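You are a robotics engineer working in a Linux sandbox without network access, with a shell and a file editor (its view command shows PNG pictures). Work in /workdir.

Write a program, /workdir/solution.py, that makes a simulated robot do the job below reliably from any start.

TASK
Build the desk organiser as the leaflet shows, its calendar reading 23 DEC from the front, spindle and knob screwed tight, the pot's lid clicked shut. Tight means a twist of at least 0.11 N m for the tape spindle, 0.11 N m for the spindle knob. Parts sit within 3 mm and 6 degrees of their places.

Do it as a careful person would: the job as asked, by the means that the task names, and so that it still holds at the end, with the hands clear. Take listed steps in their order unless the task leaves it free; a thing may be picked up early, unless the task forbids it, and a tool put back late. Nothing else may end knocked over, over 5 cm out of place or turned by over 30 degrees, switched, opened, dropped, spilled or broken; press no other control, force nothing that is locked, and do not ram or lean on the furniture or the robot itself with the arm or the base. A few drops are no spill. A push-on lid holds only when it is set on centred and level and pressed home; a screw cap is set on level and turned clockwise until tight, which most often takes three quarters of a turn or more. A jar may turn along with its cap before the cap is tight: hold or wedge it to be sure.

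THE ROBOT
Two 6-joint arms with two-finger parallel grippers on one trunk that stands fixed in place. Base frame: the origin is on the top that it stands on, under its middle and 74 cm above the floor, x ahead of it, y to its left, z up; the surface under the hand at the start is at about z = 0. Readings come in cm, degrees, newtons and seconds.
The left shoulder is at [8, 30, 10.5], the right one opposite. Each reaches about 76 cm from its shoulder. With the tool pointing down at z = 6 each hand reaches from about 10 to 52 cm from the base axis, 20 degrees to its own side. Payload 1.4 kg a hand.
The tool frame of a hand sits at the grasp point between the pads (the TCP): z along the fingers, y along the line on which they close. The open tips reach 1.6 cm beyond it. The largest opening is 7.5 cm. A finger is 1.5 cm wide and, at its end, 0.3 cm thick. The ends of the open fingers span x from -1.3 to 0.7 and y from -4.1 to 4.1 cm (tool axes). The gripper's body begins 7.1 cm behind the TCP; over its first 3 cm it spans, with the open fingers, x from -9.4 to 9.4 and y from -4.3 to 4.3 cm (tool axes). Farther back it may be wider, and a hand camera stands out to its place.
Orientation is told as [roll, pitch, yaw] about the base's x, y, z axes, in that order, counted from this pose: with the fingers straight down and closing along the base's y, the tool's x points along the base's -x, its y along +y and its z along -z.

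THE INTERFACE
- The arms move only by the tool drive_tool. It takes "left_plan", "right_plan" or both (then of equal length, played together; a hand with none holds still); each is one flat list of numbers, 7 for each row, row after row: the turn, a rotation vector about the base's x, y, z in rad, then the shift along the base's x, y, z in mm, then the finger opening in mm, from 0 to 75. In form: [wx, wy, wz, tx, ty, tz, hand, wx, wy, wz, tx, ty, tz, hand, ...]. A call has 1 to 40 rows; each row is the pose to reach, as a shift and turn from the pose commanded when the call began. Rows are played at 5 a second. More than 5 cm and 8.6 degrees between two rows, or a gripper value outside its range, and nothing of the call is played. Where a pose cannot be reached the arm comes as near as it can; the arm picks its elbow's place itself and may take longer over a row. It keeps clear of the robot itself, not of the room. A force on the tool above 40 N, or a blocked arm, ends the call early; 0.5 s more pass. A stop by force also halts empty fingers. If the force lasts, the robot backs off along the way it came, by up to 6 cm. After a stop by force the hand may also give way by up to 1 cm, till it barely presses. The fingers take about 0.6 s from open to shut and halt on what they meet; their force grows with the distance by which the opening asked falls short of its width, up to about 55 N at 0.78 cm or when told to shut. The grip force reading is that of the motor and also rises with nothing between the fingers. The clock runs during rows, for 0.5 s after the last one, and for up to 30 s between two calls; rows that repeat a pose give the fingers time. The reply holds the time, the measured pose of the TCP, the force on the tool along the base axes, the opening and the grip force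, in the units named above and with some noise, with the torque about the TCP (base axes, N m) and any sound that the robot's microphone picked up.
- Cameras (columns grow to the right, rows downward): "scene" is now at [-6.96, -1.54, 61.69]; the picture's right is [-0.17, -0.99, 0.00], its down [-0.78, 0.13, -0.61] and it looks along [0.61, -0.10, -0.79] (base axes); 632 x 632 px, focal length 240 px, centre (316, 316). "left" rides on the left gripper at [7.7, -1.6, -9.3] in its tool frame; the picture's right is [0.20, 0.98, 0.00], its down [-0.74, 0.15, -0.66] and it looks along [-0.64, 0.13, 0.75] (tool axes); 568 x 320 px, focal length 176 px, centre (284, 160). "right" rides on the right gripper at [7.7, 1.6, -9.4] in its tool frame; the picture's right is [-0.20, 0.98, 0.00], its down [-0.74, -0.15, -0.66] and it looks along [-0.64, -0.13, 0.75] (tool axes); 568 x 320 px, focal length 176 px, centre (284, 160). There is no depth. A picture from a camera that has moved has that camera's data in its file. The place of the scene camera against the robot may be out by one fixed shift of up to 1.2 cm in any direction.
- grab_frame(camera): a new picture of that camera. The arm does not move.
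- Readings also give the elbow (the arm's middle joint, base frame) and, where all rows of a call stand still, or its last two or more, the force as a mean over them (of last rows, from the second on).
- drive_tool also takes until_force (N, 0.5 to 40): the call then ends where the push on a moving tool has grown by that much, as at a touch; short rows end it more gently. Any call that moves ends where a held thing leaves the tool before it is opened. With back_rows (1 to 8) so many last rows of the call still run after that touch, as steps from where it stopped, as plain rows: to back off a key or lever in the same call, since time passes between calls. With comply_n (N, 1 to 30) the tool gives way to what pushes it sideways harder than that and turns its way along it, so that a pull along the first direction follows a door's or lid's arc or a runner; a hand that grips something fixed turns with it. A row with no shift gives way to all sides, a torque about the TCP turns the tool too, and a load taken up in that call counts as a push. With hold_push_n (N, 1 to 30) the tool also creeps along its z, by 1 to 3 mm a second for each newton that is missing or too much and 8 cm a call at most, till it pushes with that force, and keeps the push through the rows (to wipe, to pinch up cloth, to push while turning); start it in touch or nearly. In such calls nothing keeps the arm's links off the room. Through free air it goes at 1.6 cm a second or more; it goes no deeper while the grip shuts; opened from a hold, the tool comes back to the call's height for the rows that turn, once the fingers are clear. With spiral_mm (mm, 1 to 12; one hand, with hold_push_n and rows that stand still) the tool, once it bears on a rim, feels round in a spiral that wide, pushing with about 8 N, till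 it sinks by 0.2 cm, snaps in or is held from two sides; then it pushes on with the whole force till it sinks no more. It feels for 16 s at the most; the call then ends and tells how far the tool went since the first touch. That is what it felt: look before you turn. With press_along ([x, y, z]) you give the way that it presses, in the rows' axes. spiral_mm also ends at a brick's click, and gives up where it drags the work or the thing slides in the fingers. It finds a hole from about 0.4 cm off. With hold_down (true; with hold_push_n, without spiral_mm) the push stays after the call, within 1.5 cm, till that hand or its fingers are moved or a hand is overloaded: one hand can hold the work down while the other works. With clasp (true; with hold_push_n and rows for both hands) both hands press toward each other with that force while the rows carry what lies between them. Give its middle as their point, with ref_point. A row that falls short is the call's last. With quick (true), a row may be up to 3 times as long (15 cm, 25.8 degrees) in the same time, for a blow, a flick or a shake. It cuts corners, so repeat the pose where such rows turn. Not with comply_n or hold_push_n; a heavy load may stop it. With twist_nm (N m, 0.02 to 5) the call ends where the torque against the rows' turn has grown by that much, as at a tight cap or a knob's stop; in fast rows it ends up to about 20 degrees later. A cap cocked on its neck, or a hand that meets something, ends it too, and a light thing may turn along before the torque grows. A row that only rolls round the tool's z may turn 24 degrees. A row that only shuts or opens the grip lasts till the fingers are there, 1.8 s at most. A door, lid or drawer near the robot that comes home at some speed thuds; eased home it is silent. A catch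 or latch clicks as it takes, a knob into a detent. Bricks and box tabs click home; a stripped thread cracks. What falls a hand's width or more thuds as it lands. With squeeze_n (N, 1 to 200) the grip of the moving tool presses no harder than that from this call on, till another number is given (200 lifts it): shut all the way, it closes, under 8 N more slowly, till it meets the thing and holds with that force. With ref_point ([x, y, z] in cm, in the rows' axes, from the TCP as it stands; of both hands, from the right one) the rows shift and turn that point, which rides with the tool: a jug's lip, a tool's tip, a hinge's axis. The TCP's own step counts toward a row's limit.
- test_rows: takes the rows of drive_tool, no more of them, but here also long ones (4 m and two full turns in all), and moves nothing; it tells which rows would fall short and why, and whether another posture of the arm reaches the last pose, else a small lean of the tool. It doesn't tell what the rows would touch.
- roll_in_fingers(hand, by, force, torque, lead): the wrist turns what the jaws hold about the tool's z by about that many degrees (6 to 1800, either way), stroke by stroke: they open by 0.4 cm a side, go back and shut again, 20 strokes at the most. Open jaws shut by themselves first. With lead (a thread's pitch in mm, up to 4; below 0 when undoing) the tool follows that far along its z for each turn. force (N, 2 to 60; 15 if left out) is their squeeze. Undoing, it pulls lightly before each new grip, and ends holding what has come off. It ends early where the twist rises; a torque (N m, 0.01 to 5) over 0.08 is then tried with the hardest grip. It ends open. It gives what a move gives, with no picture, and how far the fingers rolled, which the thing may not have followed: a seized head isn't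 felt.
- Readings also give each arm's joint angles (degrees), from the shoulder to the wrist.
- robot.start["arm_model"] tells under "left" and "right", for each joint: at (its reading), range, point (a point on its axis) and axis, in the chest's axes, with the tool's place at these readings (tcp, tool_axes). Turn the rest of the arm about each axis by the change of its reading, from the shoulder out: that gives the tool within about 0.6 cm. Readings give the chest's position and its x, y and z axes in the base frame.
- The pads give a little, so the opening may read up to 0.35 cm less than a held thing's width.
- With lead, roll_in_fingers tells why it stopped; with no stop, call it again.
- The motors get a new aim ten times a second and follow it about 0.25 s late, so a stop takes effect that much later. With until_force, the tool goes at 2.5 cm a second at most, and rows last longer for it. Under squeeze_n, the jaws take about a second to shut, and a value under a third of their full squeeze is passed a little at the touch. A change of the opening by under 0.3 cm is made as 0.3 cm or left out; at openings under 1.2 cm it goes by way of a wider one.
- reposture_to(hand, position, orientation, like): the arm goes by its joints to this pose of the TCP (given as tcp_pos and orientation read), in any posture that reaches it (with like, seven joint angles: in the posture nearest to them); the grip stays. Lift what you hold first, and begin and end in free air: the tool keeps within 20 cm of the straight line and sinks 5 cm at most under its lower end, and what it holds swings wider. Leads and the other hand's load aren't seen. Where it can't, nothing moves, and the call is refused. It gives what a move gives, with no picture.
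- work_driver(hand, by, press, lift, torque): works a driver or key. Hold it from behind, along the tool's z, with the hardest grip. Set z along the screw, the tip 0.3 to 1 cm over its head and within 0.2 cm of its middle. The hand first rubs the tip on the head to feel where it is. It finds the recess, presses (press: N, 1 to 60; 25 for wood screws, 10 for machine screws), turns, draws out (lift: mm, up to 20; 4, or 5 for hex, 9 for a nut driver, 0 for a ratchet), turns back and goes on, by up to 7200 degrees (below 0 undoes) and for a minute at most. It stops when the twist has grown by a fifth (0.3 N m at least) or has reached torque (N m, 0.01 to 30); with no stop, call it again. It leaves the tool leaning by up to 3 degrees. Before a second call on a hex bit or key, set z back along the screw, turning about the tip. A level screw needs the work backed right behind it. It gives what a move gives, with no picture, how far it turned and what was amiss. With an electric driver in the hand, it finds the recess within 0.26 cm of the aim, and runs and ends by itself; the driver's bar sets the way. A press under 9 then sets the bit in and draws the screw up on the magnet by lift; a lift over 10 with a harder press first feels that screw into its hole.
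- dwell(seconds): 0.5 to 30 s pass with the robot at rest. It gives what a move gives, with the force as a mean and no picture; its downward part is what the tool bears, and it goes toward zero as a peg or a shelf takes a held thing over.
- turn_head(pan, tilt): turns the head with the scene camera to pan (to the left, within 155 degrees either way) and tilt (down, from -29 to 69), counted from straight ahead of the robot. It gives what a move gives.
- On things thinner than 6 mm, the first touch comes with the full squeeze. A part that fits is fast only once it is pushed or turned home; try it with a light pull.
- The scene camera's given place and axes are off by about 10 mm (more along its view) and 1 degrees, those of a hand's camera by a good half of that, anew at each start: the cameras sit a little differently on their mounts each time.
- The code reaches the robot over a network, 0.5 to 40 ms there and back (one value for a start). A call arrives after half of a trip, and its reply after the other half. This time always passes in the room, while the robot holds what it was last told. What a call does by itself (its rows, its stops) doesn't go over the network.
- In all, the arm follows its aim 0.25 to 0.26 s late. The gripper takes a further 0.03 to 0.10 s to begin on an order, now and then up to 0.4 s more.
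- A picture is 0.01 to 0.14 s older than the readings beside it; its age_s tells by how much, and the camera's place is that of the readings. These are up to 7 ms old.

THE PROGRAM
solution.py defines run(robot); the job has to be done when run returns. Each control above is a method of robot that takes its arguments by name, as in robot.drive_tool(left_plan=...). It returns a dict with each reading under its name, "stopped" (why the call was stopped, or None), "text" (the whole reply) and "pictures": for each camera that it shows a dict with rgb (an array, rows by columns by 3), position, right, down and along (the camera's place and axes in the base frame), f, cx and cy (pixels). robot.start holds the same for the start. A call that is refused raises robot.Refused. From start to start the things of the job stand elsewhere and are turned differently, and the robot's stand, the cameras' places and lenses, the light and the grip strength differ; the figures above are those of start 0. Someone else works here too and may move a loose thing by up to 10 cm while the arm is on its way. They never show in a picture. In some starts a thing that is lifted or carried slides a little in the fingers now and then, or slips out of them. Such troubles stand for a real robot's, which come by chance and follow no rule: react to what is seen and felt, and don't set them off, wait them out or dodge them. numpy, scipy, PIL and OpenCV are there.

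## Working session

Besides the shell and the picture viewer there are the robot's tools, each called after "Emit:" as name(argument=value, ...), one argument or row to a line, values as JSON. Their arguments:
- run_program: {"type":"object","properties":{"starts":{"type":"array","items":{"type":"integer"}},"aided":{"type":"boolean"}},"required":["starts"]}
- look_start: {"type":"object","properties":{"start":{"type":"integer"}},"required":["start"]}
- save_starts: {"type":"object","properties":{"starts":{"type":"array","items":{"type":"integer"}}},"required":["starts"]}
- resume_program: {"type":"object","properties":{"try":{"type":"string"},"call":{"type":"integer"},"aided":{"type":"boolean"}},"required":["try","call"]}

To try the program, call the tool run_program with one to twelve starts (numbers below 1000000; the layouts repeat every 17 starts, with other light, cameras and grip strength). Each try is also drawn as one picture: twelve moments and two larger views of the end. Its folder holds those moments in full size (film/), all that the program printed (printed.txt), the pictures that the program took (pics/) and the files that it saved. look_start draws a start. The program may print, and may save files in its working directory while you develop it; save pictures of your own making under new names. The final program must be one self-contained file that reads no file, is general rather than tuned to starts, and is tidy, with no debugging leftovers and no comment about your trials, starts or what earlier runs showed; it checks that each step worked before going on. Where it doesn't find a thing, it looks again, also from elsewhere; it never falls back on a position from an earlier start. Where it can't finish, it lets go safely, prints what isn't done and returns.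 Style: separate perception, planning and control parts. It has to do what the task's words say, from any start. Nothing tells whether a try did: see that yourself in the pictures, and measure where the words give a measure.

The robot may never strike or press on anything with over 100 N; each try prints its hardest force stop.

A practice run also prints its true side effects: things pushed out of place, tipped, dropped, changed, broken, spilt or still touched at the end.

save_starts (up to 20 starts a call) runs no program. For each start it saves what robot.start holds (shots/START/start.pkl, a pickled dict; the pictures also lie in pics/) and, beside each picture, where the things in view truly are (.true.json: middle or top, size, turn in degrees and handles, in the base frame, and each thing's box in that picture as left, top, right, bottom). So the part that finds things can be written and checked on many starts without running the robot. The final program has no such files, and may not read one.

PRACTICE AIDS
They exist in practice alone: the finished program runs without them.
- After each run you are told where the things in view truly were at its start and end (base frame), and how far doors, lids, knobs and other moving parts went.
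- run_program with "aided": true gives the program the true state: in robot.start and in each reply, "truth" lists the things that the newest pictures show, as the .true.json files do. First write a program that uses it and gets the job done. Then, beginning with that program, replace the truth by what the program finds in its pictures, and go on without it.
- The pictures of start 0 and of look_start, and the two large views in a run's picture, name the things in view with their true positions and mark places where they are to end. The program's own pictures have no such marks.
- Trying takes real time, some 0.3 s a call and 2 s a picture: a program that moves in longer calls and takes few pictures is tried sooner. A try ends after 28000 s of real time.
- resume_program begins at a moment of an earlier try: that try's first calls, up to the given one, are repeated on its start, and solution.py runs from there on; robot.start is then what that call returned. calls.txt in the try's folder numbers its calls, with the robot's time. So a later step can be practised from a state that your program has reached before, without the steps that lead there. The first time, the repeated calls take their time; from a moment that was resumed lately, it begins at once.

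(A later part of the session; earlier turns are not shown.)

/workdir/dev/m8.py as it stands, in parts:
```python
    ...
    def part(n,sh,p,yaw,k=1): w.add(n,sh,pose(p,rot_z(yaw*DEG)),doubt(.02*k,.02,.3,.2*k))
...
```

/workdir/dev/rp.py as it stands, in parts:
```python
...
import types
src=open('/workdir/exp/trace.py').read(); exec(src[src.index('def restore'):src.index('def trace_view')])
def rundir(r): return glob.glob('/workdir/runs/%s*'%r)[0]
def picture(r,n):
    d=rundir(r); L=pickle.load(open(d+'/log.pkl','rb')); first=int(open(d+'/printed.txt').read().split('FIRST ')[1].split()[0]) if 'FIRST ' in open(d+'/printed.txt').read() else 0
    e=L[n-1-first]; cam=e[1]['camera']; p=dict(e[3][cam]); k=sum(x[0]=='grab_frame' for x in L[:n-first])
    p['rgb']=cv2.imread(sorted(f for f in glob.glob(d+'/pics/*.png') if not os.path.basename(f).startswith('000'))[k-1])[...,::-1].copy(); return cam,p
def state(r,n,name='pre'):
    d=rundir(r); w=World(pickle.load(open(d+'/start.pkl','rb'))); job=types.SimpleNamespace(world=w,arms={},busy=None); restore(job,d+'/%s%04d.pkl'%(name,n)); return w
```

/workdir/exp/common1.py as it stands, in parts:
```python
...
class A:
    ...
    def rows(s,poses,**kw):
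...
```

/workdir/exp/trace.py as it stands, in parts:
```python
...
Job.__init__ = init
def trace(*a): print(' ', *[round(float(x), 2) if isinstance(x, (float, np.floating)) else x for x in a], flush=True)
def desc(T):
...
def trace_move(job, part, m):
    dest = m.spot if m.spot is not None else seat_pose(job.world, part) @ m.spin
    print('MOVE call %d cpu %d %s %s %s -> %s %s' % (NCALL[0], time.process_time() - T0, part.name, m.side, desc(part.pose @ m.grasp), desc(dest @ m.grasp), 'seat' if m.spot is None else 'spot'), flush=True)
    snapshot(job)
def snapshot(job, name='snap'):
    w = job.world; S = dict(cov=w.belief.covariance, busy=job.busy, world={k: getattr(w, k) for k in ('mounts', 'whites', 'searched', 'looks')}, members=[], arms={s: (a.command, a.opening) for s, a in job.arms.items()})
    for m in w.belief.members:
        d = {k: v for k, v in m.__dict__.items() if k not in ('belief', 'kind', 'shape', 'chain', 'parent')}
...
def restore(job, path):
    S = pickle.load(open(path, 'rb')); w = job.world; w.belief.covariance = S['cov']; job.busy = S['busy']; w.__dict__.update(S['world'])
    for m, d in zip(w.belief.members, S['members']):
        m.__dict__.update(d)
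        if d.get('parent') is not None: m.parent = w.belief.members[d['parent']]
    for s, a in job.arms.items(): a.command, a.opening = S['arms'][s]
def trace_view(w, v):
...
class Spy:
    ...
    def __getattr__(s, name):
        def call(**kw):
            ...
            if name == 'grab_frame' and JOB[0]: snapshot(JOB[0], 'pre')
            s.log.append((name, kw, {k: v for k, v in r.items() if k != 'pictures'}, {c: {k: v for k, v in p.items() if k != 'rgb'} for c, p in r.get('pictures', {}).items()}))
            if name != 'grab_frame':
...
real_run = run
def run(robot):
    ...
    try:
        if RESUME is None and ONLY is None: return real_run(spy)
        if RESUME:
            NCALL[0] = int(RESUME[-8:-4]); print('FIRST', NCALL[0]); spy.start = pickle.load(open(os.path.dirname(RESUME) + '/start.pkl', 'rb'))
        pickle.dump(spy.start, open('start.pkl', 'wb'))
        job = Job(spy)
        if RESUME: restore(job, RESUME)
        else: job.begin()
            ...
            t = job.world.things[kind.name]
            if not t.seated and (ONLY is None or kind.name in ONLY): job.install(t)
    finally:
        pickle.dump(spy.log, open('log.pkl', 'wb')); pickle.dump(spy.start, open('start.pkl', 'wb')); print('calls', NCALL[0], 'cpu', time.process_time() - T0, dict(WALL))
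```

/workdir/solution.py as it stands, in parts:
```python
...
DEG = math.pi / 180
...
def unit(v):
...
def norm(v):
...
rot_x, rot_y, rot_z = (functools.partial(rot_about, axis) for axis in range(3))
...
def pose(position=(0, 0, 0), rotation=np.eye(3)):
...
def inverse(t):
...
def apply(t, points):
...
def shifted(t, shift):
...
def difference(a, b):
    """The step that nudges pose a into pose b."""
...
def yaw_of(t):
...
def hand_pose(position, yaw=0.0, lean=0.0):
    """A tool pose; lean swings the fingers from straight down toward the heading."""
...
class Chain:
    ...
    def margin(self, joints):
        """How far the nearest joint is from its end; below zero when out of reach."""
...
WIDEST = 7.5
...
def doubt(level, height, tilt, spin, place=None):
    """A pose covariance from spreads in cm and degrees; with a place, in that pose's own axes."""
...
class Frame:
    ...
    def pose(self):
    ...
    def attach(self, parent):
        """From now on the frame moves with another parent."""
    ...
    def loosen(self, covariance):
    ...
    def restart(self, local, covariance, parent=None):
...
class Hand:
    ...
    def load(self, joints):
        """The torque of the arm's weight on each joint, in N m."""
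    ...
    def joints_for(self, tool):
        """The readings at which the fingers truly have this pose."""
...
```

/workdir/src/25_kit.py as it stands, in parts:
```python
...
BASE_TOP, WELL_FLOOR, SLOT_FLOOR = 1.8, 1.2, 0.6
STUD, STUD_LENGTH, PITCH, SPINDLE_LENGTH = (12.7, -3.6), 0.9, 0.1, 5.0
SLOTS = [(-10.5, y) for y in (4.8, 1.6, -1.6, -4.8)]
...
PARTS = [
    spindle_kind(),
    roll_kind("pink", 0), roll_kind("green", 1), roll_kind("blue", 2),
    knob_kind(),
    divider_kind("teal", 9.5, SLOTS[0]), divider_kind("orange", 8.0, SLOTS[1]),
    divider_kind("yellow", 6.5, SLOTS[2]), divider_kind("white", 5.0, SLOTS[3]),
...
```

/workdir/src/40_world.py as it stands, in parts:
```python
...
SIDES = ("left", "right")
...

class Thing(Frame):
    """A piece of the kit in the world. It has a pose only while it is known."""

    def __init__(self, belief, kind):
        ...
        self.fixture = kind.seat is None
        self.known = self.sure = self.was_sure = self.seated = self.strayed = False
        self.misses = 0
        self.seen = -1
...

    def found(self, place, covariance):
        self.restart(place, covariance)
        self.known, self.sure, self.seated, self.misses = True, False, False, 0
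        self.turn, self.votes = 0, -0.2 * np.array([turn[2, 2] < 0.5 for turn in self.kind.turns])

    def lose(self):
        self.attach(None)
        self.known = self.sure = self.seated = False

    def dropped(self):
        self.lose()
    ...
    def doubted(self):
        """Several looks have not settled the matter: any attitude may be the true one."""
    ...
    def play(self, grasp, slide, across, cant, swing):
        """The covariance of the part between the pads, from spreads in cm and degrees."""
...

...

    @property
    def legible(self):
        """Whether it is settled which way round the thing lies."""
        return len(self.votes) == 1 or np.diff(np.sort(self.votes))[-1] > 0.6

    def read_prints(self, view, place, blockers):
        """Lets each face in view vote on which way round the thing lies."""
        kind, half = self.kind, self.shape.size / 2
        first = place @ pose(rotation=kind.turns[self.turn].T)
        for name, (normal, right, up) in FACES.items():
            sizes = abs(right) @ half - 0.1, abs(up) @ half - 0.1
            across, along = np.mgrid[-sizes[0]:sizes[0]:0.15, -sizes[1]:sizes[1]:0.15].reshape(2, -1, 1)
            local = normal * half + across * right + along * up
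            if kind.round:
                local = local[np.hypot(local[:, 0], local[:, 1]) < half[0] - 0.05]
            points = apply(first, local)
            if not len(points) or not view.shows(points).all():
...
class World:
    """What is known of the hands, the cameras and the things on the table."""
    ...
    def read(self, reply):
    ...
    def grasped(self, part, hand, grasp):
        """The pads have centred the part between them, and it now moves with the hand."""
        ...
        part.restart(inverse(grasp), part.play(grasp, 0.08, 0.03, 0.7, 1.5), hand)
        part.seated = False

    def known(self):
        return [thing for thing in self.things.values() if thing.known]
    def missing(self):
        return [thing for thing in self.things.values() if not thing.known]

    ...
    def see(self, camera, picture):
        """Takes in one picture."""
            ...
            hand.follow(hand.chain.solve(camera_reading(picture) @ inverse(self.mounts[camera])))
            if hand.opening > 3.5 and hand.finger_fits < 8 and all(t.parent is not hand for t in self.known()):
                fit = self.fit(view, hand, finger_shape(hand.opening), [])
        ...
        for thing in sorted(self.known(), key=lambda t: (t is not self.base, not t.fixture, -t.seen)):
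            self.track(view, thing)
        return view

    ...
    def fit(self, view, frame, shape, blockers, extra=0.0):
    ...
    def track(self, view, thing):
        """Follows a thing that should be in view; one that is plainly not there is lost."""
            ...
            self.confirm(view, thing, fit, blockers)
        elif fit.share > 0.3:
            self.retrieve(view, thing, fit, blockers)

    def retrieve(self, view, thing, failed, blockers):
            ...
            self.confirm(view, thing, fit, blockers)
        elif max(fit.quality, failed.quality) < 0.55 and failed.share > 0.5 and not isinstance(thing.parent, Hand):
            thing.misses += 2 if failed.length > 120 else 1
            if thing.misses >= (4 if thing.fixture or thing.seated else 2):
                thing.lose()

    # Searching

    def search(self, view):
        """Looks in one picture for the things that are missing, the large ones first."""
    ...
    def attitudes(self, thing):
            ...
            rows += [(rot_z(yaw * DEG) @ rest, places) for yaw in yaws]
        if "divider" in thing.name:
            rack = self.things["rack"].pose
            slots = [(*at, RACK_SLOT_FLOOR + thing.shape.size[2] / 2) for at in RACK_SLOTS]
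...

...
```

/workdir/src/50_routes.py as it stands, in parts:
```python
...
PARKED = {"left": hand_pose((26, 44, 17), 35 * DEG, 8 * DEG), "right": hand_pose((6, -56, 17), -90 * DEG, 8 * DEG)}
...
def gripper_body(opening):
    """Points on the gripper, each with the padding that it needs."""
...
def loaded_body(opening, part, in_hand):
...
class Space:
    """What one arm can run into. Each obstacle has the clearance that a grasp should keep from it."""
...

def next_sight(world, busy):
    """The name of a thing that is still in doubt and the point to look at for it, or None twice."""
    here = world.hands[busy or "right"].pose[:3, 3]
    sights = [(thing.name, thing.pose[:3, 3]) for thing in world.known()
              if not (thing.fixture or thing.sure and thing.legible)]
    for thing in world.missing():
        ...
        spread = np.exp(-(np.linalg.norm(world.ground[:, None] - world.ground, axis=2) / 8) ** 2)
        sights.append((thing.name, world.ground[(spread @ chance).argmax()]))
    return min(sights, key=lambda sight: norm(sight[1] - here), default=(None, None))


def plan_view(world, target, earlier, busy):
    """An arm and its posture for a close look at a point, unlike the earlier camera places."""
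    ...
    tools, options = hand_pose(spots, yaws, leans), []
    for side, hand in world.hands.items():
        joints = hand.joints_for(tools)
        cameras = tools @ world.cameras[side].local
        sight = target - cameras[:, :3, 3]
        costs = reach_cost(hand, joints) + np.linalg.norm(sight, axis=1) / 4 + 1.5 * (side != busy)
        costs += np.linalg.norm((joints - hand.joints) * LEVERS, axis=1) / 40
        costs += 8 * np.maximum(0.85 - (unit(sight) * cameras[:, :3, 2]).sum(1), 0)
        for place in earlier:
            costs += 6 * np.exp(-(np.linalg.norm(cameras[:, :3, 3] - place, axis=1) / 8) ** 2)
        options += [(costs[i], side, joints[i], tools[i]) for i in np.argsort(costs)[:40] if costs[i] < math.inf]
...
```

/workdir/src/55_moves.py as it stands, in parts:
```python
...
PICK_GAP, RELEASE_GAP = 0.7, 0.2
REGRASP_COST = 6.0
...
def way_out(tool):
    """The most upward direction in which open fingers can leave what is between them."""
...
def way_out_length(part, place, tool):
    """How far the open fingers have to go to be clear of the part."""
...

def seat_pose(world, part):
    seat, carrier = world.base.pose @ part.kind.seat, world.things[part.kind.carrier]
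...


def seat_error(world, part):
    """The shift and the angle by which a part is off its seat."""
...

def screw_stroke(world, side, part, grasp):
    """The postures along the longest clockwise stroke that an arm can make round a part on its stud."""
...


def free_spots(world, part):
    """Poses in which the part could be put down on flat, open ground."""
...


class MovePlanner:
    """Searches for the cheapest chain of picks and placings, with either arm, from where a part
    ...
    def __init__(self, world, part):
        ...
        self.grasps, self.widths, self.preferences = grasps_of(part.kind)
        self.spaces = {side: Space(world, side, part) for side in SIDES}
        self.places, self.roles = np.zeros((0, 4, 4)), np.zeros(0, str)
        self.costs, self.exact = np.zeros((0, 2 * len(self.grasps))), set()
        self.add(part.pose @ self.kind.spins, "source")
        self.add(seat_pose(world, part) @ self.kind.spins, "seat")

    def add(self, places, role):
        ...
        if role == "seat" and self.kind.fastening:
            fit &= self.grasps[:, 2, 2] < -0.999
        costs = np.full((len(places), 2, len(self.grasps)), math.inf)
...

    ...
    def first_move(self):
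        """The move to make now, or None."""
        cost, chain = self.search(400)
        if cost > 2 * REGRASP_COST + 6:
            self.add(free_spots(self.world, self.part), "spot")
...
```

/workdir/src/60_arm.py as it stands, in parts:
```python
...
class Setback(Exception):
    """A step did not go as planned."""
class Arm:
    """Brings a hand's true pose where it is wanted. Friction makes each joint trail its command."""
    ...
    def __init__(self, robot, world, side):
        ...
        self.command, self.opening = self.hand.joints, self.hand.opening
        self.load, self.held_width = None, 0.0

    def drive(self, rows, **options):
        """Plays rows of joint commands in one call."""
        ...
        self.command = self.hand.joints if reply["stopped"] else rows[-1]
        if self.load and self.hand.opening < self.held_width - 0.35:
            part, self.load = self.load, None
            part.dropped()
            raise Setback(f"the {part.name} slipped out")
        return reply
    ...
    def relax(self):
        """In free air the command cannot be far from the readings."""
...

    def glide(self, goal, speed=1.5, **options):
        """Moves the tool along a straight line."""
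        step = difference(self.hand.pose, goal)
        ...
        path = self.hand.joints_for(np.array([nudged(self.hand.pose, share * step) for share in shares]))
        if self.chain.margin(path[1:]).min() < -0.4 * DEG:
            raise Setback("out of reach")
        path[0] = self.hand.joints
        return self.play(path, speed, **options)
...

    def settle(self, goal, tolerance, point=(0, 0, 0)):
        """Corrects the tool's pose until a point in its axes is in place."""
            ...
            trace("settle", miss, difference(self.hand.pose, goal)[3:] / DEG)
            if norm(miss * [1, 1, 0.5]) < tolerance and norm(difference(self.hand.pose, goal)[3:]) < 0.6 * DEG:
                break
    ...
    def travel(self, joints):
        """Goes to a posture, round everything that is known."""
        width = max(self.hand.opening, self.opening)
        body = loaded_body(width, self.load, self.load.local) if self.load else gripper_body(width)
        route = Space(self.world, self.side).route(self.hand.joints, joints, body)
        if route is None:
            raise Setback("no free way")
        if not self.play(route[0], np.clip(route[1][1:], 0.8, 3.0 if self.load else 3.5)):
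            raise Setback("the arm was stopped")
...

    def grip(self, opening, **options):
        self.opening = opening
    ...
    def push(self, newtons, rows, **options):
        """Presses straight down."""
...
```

View /workdir/v/a.png

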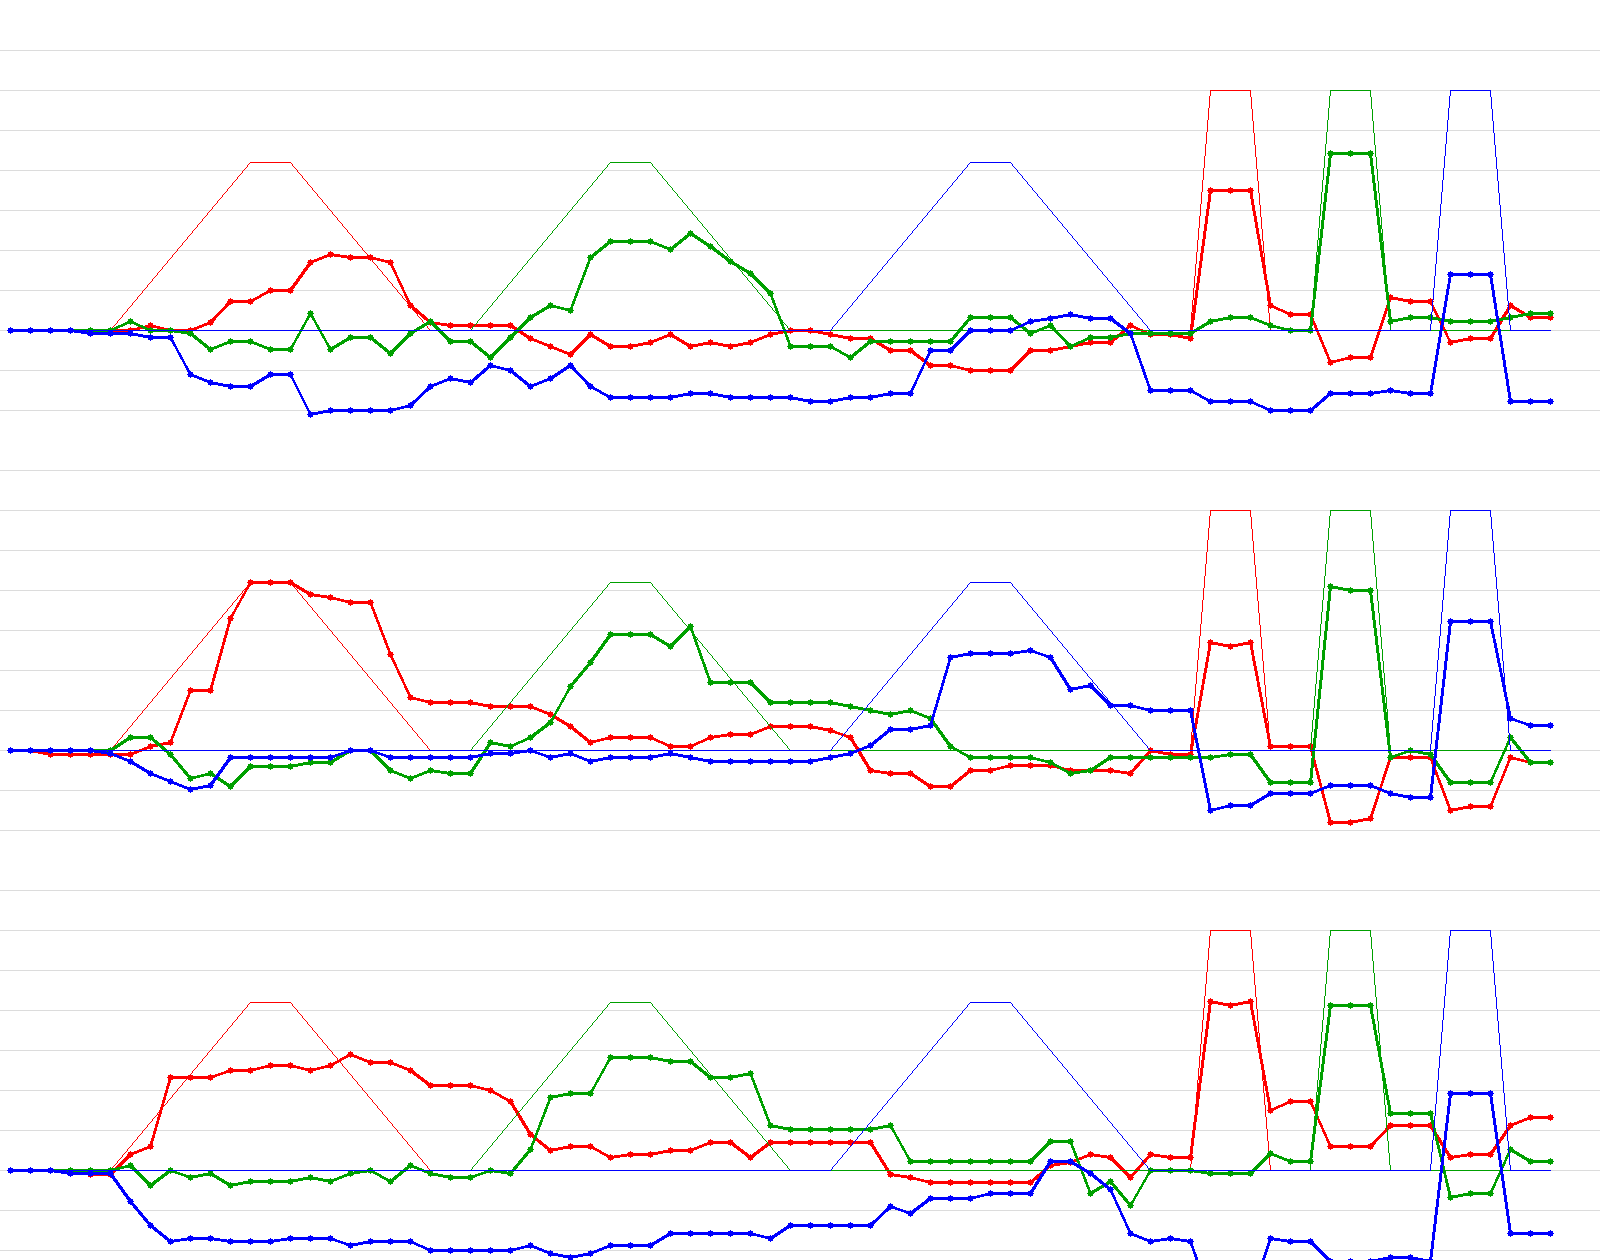

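```bash
cd /workdir && cat > src/70_job.py <<'E'
# ---------------------------------------------------------------------------
# Control: looking round, and handling the parts
# ---------------------------------------------------------------------------

SQUEEZE = 25
RUN_DOWN_TWIST, PROOF_TWIST = 0.15, 0.19


class Scout:
    """Takes the pictures. One arm works at a time, while the other waits aside."""

    def __init__(self, robot, world, arms):
        self.robot, self.world, self.arms = robot, world, arms
        self.busy = None

    def use(self, side):
        if self.busy not in (None, side):
            self.arms[self.busy].park()
        self.busy = side
        return self.arms.get(side)

    def take(self, camera):
        return self.world.see(camera, self.robot.grab_frame(camera=camera)["pictures"][camera])

    def look(self, camera):
        view = self.take(camera)
        if self.world.missing():
            self.world.search(view)
        trace_view(self.world, view)
        return view

    def overlook(self):
        self.use(None)
        self.world.search(self.look("scene"))

    def begin(self):
        """Gets the arms out of the way and takes stock of the table."""
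        for side, arm in self.arms.items():
            arm.move(hand_pose(np.r_[arm.hand.pose[:2, 3], 15], 0, 6 * DEG))
            arm.park()
            self.take(side)
        self.overlook()

    def visit(self, thing, target, earlier):
        """Looks at a point from close by, and from elsewhere than before."""
        side, joints = plan_view(self.world, thing, target, earlier, self.busy)
        trace("view", thing.name, target, side)
        if side is None:
            self.world.searched += np.linalg.norm(self.world.ground - target, axis=1) < 6
            earlier.append(target)
            return
        arm = self.use(side)
        arm.opening = WIDEST
        arm.travel(joints)
        self.look(side)
        earlier.append(self.world.cameras[side].pose[:3, 3])

    def locate(self, part):
        """Looks round until the things have been made out, this part above all."""
        world, earlier = self.world, collections.defaultdict(list)
        for _ in range(24):
            thing, target = next_sight(world, part, self.busy)
            if thing is None:
                return
            self.visit(thing, target, earlier[thing])
            if len(earlier[thing]) % 3 == 0:
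                thing.doubted()
                if not thing.known:
                    self.overlook()
        if not (world.base.known and part.known and part.sure and part.legible):
            raise Setback(f"the {part.name if world.base.known else 'base'} was not found")


class Fitter:
    """Picks parts up, puts them down and fastens them, and checks each of these steps."""

    def __init__(self, world, scout):
        self.world, self.scout = world, scout

    def grip(self, part, move):
        arm, planned = self.scout.use(move.side), part.pose
        tool = planned @ move.grasp
        lift = way_out_length(part, planned, tool) * way_out(tool)
        arm.opening = min(move.width + 2 * PICK_GAP, WIDEST)
        arm.travel(arm.hand.joints_for(shifted(tool, lift)))
        scene = {thing: thing.pose[:3, 3] for thing in self.world.known()}
        self.scout.look(arm.side)
        shift = difference(planned, part.pose)
        trace("pick", part.name, "seen", part.seen == self.world.looks, shift[:3], shift[3:] / DEG)
        if norm(shift[3:]) > 15 * DEG or any(not t.known or norm(t.pose[:3, 3] - at) > 1.2 for t, at in scene.items()):
            raise Setback("something has moved")
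        if part.seen != self.world.looks:
            part.sure = False
            raise Setback(f"the {part.name} was not made out")
        tool = part.pose @ move.grasp
        arm.settle(shifted(tool, lift), 0.3)
        arm.move(shifted(tool, 0.1 * Z), 1.0)
        arm.settle(tool, 0.15)
        arm.grip(0, squeeze_n=SQUEEZE)
        trace("gripped", arm.hand.opening, move.width)
        if not -0.5 < arm.hand.opening - move.width < 0.3:
            arm.withdraw(part, move.width + 2 * PICK_GAP)
            part.unsettle()
            raise Setback(f"the fingers missed the {part.name}")
        return arm

    def pick(self, part, move):
        arm = self.grip(part, move)
        self.world.grasped(part, arm.hand, move.grasp)
        arm.move(shifted(arm.hand.pose, 2.5 * Z), 0.8)

    def watch(self, arm, part):
        """Looks how the held part sits in the fingers."""
        part.loosen(part.play(inverse(part.local), 0.05, 0.01, 0.3, 1.0))
        self.scout.look(arm.side)
        shift, angle = seat_error(self.world, part)
        trace("held", part.seen == self.world.looks, self.world.base.seen == self.world.looks, shift, angle / DEG)

    def carry(self, part, move, goal):
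        """Brings the held part to a pose in the air; the plan must still hold when it is there."""
        arm = self.scout.use(move.side)
        arm.travel(arm.hand.joints_for(goal @ inverse(part.local)))
        scene = {thing: thing.pose[:3, 3] for thing in self.world.known() if thing is not part}
        self.watch(arm, part)
        if self.world.base.misses:
            self.watch(arm, part)
        if any(not thing.known or norm(thing.pose[:3, 3] - at) > 1.2 for thing, at in scene.items()):
            raise Setback("something has moved")
        slide = difference(move.grasp, inverse(part.local))
        if norm(slide[:3]) > 0.45 or norm(slide[3:]) > 6 * DEG:
            raise Setback(f"the {part.name} has slid in the fingers")
        return arm

    def let_go(self, arm, part, opening):
        part.attach(None)
        part.loosen(part.play(np.eye(4), 0.08, 0.08, 1.0, 1.0))
        arm.withdraw(part, opening)
        self.scout.look(arm.side)
        part.sure = part.seen == self.world.looks

    def set_down(self, part, move):
        arm = self.carry(part, move, shifted(move.spot, 2 * Z))
        arm.move(shifted(move.spot, 0.4 * Z) @ inverse(part.local), 0.8)
        arm.glide(move.spot @ inverse(part.local), 0.2)
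        self.let_go(arm, part, move.width + 2 * PICK_GAP)

    def insert(self, part, move):
        """Sets the part into its well or on its stud; where it meets a rim, it feels for the opening."""
        world, entry = self.world, part.kind.entry

        def place_at(height):
            return shifted(seat_pose(world, part) @ move.spin, height * Z)

        def tool_at(height):
            return place_at(height) @ inverse(part.local)

        def entered():
            self.watch(arm, part)
            return seat_error(world, part)[0][2] < entry - 0.18

        arm = self.carry(part, move, place_at(entry + 2.0))
        for attempt in range(3):
            arm.move(tool_at(entry + 0.5), 0.8)
            self.watch(arm, part)
            arm.settle(tool_at(entry + 0.4), 0.07, apply(part.local, part.shape.corners[:, 2].min() * Z), 0.3)
            trace("aim", seat_error(world, part)[0], difference(tool_at(entry), arm.hand.pose)[3:] / DEG)
            arm.glide(tool_at(entry - 0.5), 0.15)
            trace("probe", entry, seat_error(world, part)[0])
            if entered():
                break
            arm.push(8, 5, spiral_mm=3)
            trace("felt", seat_error(world, part)[0])
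            if entered():
                break
        else:
            arm.move(tool_at(entry + 2.0), 0.8)
            raise Setback(f"the {part.name} did not go in")
        if not part.kind.fastening and seat_error(world, part)[0][2] > 0.15:
            arm.glide(tool_at(0.0), 0.4)
            trace("down", seat_error(world, part)[0])
        return arm

    def stroke(self, arm, part, grasp, twist):
        """Turns the gripped part clockwise; tells whether the twist rose, and how far it went."""
        before = arm.hand.pose
        free = arm.play(screw_stroke(self.world, arm.side, part, grasp, -1), 3.0, 8 * DEG, twist_nm=twist)
        angle = -yaw_of(arm.hand.pose @ inverse(before)) % (2 * math.pi)
        angle = angle if angle < 300 * DEG else 0.0
        part.local = shifted(part.local, -PITCH * angle / (2 * math.pi) * Z)
        part.loosen(doubt(0.01, 0.04, 0.1, 0))
        self.world.base.loosen(doubt(0.1, 0, 0, 0.6))
        trace("turned", angle / DEG, free, arm.hand.joints[5] / DEG)
        return not free, angle

    def screw(self, arm, part, move):
        """Runs the gripped part down its stud, stroke by stroke, and proves it with a harder twist."""
        world, opening = self.world, move.width + 2 * PICK_GAP
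        grasp, proof = inverse(part.pose) @ arm.hand.pose, False
        world.threaded(part)
        for _ in range(20):
            stiff, angle = self.stroke(arm, part, grasp, PROOF_TWIST if proof else RUN_DOWN_TWIST)
            if proof and stiff and angle < 25 * DEG:
                part.fastened = seat_error(world, part)[0][2] < 0.22
                break
            grasp, proof, arm.opening = move.grasp, stiff, opening
            back = screw_stroke(world, arm.side, part, grasp, 1)
            arm.play(back[:12] if proof else back, 4.0, 24 * DEG, pause=True, quick=True)
            arm.relax()
            self.scout.look(arm.side)
            trace("stroke", part.seen == world.looks, seat_error(world, part)[0], world.base.pose[:3, 3], yaw_of(world.base.pose) / DEG)
            arm.grip(0, squeeze_n=18)
            if abs(arm.hand.opening - move.width) > 0.4:
                part.unsettle()
                break
        arm.withdraw(part, opening)
        self.scout.look(arm.side)

    def click(self, arm, part, move):
        """Presses the gripped lid home."""
        arm.grip(0, squeeze_n=200)
        reply = arm.push(20, 12)
        part.fastened = "click" in reply["text"]
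        self.let_go(arm, part, move.width + 2 * PICK_GAP)

    def advance(self, part):
        """Takes the part one step nearer to being in its seat and fast."""
        world, fasten = self.world, self.screw if part.kind.fastening == "screw" else self.click
        self.scout.locate(part)
        if part.kind.fastening != "screw" or not part.seated:
            world.review(part)
        if part.done:
            return
        move = MovePlanner(world, part).first_move()
        if move is None:
            raise Setback(f"there is no way to take the {part.name} to its place")
        trace_move(self, part, move)
        if part.seated:
            return fasten(self.grip(part, move), part, move)
        if not part.holder:
            self.pick(part, move)
        if move.spot is not None:
            return self.set_down(part, move)
        arm = self.insert(part, move)
        if part.kind.fastening:
            fasten(arm, part, move)
        else:
            self.let_go(arm, part, move.width + 2 * RELEASE_GAP)
        shift, angle = seat_error(world, part)
        trace("released", part.seen == world.looks, shift, angle / DEG)


# ---------------------------------------------------------------------------
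# The job
# ---------------------------------------------------------------------------


class Job:
    def __init__(self, robot):
        self.world = World(robot.start)
        self.arms = {side: Arm(robot, self.world, side) for side in SIDES}
        self.scout = Scout(robot, self.world, self.arms)
        self.fitter = Fitter(self.world, self.scout)

    def begin(self):
        self.scout.begin()

    def install(self, part):
        for _ in range(6):
            try:
                self.fitter.advance(part)
            except Setback as setback:
                trace("SETBACK", setback)
            if part.done:
                return True
        trace("GAVE UP", part.name)
        if part.holder:
            raise SystemExit


def run(robot):
    job = Job(robot)
    job.begin()
    for kind in PARTS:
        job.install(job.world.things[kind.name])
    job.scout.use(None)
E
python3 - <<'E'
s=open('src/60_arm.py').read()
s=s.replace('''        self.load, self.held_width = None, 0.0

''','''
''')
s=s.replace('''        if self.load and self.hand.opening < self.held_width - 0.35:
            part, self.load = self.load, None
            part.dropped()
''','''        part = self.world.load_of(self.hand)
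        if part and self.opening == 0 and self.hand.opening < part.held_width - 0.35:
            part.dropped()
''')
s=s.replace('''    def glide(self, goal, speed=1.5, **options):
        """Moves the tool along a straight line."""''','''    def glide(self, goal, speed=1.5, leeway=0.5 * DEG, **options):
        """Moves the tool along a straight line, as far as the joints' ranges let it."""''')
s=s.replace('''        if self.chain.margin(path[1:]).min() < -0.4 * DEG:
            raise Setback("out of reach")
''','''        if self.chain.margin(path[1:]).min() < -leeway:
            raise Setback("a place is out of reach")
        path = np.clip(path, self.chain.LOW, self.chain.HIGH)
''')
s=s.replace('''    def settle(self, goal, tolerance, point=(0, 0, 0)):''','''    def settle(self, goal, tolerance, point=(0, 0, 0), height_weight=1.0):''')
s=s.replace("norm(miss * [1, 1, 0.5]) < tolerance and norm(difference(self.hand.pose, goal)[3:]) < 0.6 * DEG","norm(miss * [1, 1, height_weight]) < tolerance and norm(difference(self.hand.pose, goal)[3:]) < tolerance / 7")
s=s.replace('''        body = loaded_body(width, self.load, self.load.local) if self.load else gripper_body(width)
''','''        load = self.world.load_of(self.hand)
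        body = loaded_body(width, load, load.local) if load else gripper_body(width)
''')
s=s.replace("3.0 if self.load else 3.5","3.0 if load else 3.5")
s=s.replace('''    def grip(self''','''    def park(self):
        if not self.world.load_of(self.hand):
            self.opening = WIDEST
        self.travel(self.hand.joints_for(PARKED[self.side]))

    def withdraw(self, part, opening):
        """Opens the fingers and takes them up and away from a part."""
        tool, self.opening = self.hand.pose, min(opening, WIDEST)
        self.glide(shifted(tool, way_out_length(part, part.pose, tool) * way_out(tool)), 1.0, math.pi, pause=True)
        self.relax()

    def grip(self''')
open('src/60_arm.py','w').write(s)

s=open('src/25_kit.py').read()
s=s.replace("(12.7, -3.6), 0.9","(12.6, -3.6), 0.9")
open('src/25_kit.py','w').write(s)

s=open('src/40_world.py').read()
s=s.replace('''        self.known = self.sure = self.was_sure = self.seated = self.strayed = False
''','''        self.placed = self.sure = self.was_sure = self.strayed = self.seated = self.fastened = False
        self.held_width = 0.0
''')
s=s.replace('''    def found(self, place, covariance):
        self.restart(place, covariance)
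        self.known, self.sure, self.seated, self.misses = True, False, False, 0
''','''    @property
    def known(self):
        return self.placed and (not self.seated or self.parent.known)

    @property
    def holder(self):
        return self.parent if isinstance(self.parent, Hand) else None

    @property
    def done(self):
        return self.seated and (self.fastened or not self.kind.fastening)

    def found(self, place, covariance):
        self.restart(place, covariance)
        self.placed, self.sure, self.seated, self.misses = True, False, False, 0
''')
s=s.replace('''        self.known = self.sure = self.seated = False

''','''        self.placed = self.sure = self.seated = False

    def unsettle(self):
        """The thing may have been disturbed."""
        self.attach(None)
        self.loosen(doubt(0.2, 0.2, 3, 0 if self.kind.round else 3))
        self.sure = self.seated = False

''')
s=s.replace('''        part.seated = False

    def known(self):''','''        part.seated, part.fastened, part.held_width = False, False, hand.opening

    def load_of(self, hand):
        return next((thing for thing in self.things.values() if thing.parent is hand), None)

    def threaded(self, part):
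        """The part is on its stud, which holds it upright."""
        local = inverse(self.base.pose) @ part.pose
        upright = pose(np.r_[part.kind.seat[:2, 3], local[2, 3]], rot_z(yaw_of(local)))
        part.restart(upright, doubt(0.04, 0.06, 0.5, 0), self.base)
        part.seated, part.fastened = True, False

    def review(self, part):
        """Notes whether the part sits in its seat."""
        if not part.holder:
            shift, angle = seat_error(self, part)
            part.seated = norm(shift[:2]) < 0.3 and shift[2] < 0.22 and angle < 4 * DEG
            part.attach(self.base if part.seated else None)

    def known(self):''')
s=s.replace("return [thing for thing in self.things.values() if not thing.known]","return [thing for thing in self.things.values() if not thing.placed]")
s=s.replace("all(t.parent is not hand for t in self.known())","not self.load_of(hand)")
s=s.replace('''            self.track(view, thing)
        return view''','''            if thing.known:
                self.track(view, thing)
        return view''')
s=s.replace("        elif fit.share > 0.3:\n","        elif fit.share > 0.3 and (not thing.seated or self.base.seen == self.looks):\n")
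s=s.replace("not isinstance(thing.parent, Hand)","not thing.holder")
s=s.replace('''                thing.lose()

    # Searching''','''                thing.lose()
                self.searched *= 0

    # Searching''')
s=s.replace('''        if "divider" in thing.name:
            rack''','''        if thing.was_sure:
            seat = seat_pose(self, thing)
            rows.append((seat[:3, :3], seat[None, :3, 3]))
        if "divider" in thing.name:
            rack''')
m=open('src/55_moves.py').read()
a=m.index("def seat_pose("); b=m.index("def screw_stroke(")
s=s.replace("class Thing(Frame):",m[a:b]+"class Thing(Frame):")
open('src/40_world.py','w').write(s)
c=m.index("def free_spots(")
m=m[:a]+'''def screw_stroke(world, side, part, grasp, sense):
    """The postures along the longest stroke that an arm can make round a part on its stud."""
    hand, seat = world.hands[side], seat_pose(world, part)
    angles = sense * np.arange(48) * 5 * DEG
    heights = seat_error(world, part)[0][2] + PITCH * np.minimum(angles, 0) / (2 * math.pi)
    spins = rot_z(yaw_of(inverse(seat) @ hand.pose @ inverse(grasp)) + angles)
    joints = hand.joints_for(seat @ pose(heights[:, None] * Z, spins) @ grasp)
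    margins = hand.chain.margin(joints)
    gaps = Space(world, side, part).gaps(joints, gripper_body(part.shape.size[0] + 2 * PICK_GAP)).min(1)
    free = (margins >= min(4 * DEG, margins[0])) & (gaps >= min(0.3, gaps[0] - 0.2))
    return np.vstack([hand.joints, joints[1:max(2, np.r_[free, False].argmin())]])


'''+m[c:]
m=m.replace('''        self.spaces = {side: Space(world, side, part) for side in SIDES}
''','''        if part.holder:
            self.grasps = np.concatenate([inverse(part.local)[None], self.grasps])
            self.widths, self.preferences = np.r_[part.held_width + 0.1, self.widths], np.r_[0, self.preferences]
        self.spaces = {side: Space(world, side, part) for side in SIDES}
''')
m=m.replace('''        self.add(seat_pose(world, part) @ self.kind.spins, "seat")
''','''        if part.holder:
            held = (0, len(self.grasps) * (part.holder is world.hands[SIDES[1]]))
            self.costs[:] = math.inf
            self.costs[held], self.exact = 0.0, {held}
        self.add(seat_pose(world, part) @ self.kind.spins, "seat")
''')
m=m.replace("self.grasps[:, 2, 2] < -0.999","self.grasps[:, 2, 2] < -0.993")
m=m.replace("        if cost > 2 * REGRASP_COST + 6:","        if cost > 2 * REGRASP_COST + 6 and not self.part.seated:")
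open('src/55_moves.py','w').write(m)

s=open('src/50_routes.py').read()
s=s.replace('''def next_sight(world, busy):
    """The name of a thing that is still in doubt and the point to look at for it, or None twice."""''','''def next_sight(world, part, busy):
    """A thing that is still in doubt and the point to look at for it, or None twice."""''')
s=s.replace('''    sights = [(thing.name, thing.pose[:3, 3]) for thing in world.known()
              if not (thing.fixture or thing.sure and thing.legible)]''','''    sights = [(thing, thing.pose[:3, 3]) for thing in world.known()
              if not (thing.fixture or thing.holder or thing.sure and (thing.legible or thing is not part))]''')
s=s.replace("sights.append((thing.name, world","sights.append((thing, world")
s=s.replace('def plan_view(world, target, earlier, busy):','def plan_view(world, thing, target, earlier, busy):')
s=s.replace('''    for side, hand in world.hands.items():
        joints = hand.joints_for(tools)
''','''    for side, hand in world.hands.items():
        if world.load_of(hand):
            continue
        joints = hand.joints_for(tools)
''')
s=s.replace('''        for place in earlier:
            costs += 6''','''        if thing.known and thing.kind.round and not thing.legible:
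            costs -= 15 * abs(unit(sight) @ thing.pose[:3, 2])
        for place in earlier:
            costs += 6''')
open('src/50_routes.py','w').write(s)

s=open('exp/trace.py').read()
s=s.replace("snapshot(job)\ndef","snapshot(JOB[0])\ndef").replace("busy=job.busy","busy=job.scout.busy").replace("job.busy = S['busy']","job.scout.busy = S['busy']")
s=s.replace("        m.__dict__.update(d)\n","        if 'known' in d: d['placed'] = d.pop('known')\n        m.__dict__.update(d)\n")
s=s.replace("if not t.seated and (ONLY is None or kind.name in ONLY): job.install(t)","if not t.done and (ONLY is None or kind.name in ONLY): job.install(t)\n        job.scout.use(None)")
s=s.replace("        if RESUME is None and ONLY is None: return real_run(spy)\n","        pickle.dump(spy.start, open('start.pkl', 'wb'))\n        if RESUME is None and ONLY is None: return real_run(spy)\n")
s=s.replace("s.log.append((name","cv2.imwrite('p%04d.png' % NCALL[0], list(r['pictures'].values())[0]['rgb'][..., ::-1]) if name == 'grab_frame' else None\n            s.log.append((name")
s=s.replace("""dict(WALL))""","""{k: round(v) for k, v in WALL.items()}, file=OUT[0]); print('; '.join(SUMMARY)[-900:], file=OUT[1])""")
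s=s.replace("def trace(*a): print(' ', *[round(float(x), 2) if isinstance(x, (float, np.floating)) else x for x in a], flush=True)",
"""import sys, builtins
OUT = [open('log.txt', 'w'), sys.stdout]; SUMMARY = []
def print(*a, file=None, **k):
    builtins.print(*a, file=file or OUT[0], flush=True)
def trace(*a):
    if a[0] in ('SETBACK', 'GAVE UP'): SUMMARY.append('%d %s %s' % (NCALL[0], a[0][0], a[1]))
    print(' ', *[round(float(x), 2) if isinstance(x, (float, np.floating)) else x for x in a])""")
open('exp/trace.py','w').write(s)
s=open('dev/rp.py').read()
a=s.index("def picture"); b=s.index("def state")
s=s[:a]+'''def picture(r,n):
    d=rundir(r); L=pickle.load(open(d+'/log.pkl','rb')); t=open(d+'/log.txt').read(); first=int(t.split('FIRST ')[1].split()[0]) if 'FIRST ' in t else 0
    e=L[n-1-first]; cam=e[1]['camera']; p=dict(e[3][cam]); p['rgb']=cv2.imread(d+'/p%04d.png'%n)[...,::-1].copy(); return cam,p
'''+s[b:].replace("busy=None","scout=types.SimpleNamespace()")
open('dev/rp.py','w').write(s)
E
./mk.sh 'VERBOSE=False'; python3 -m pyflakes solution.py 2>/dev/null | head
```

```text
(no output)
```

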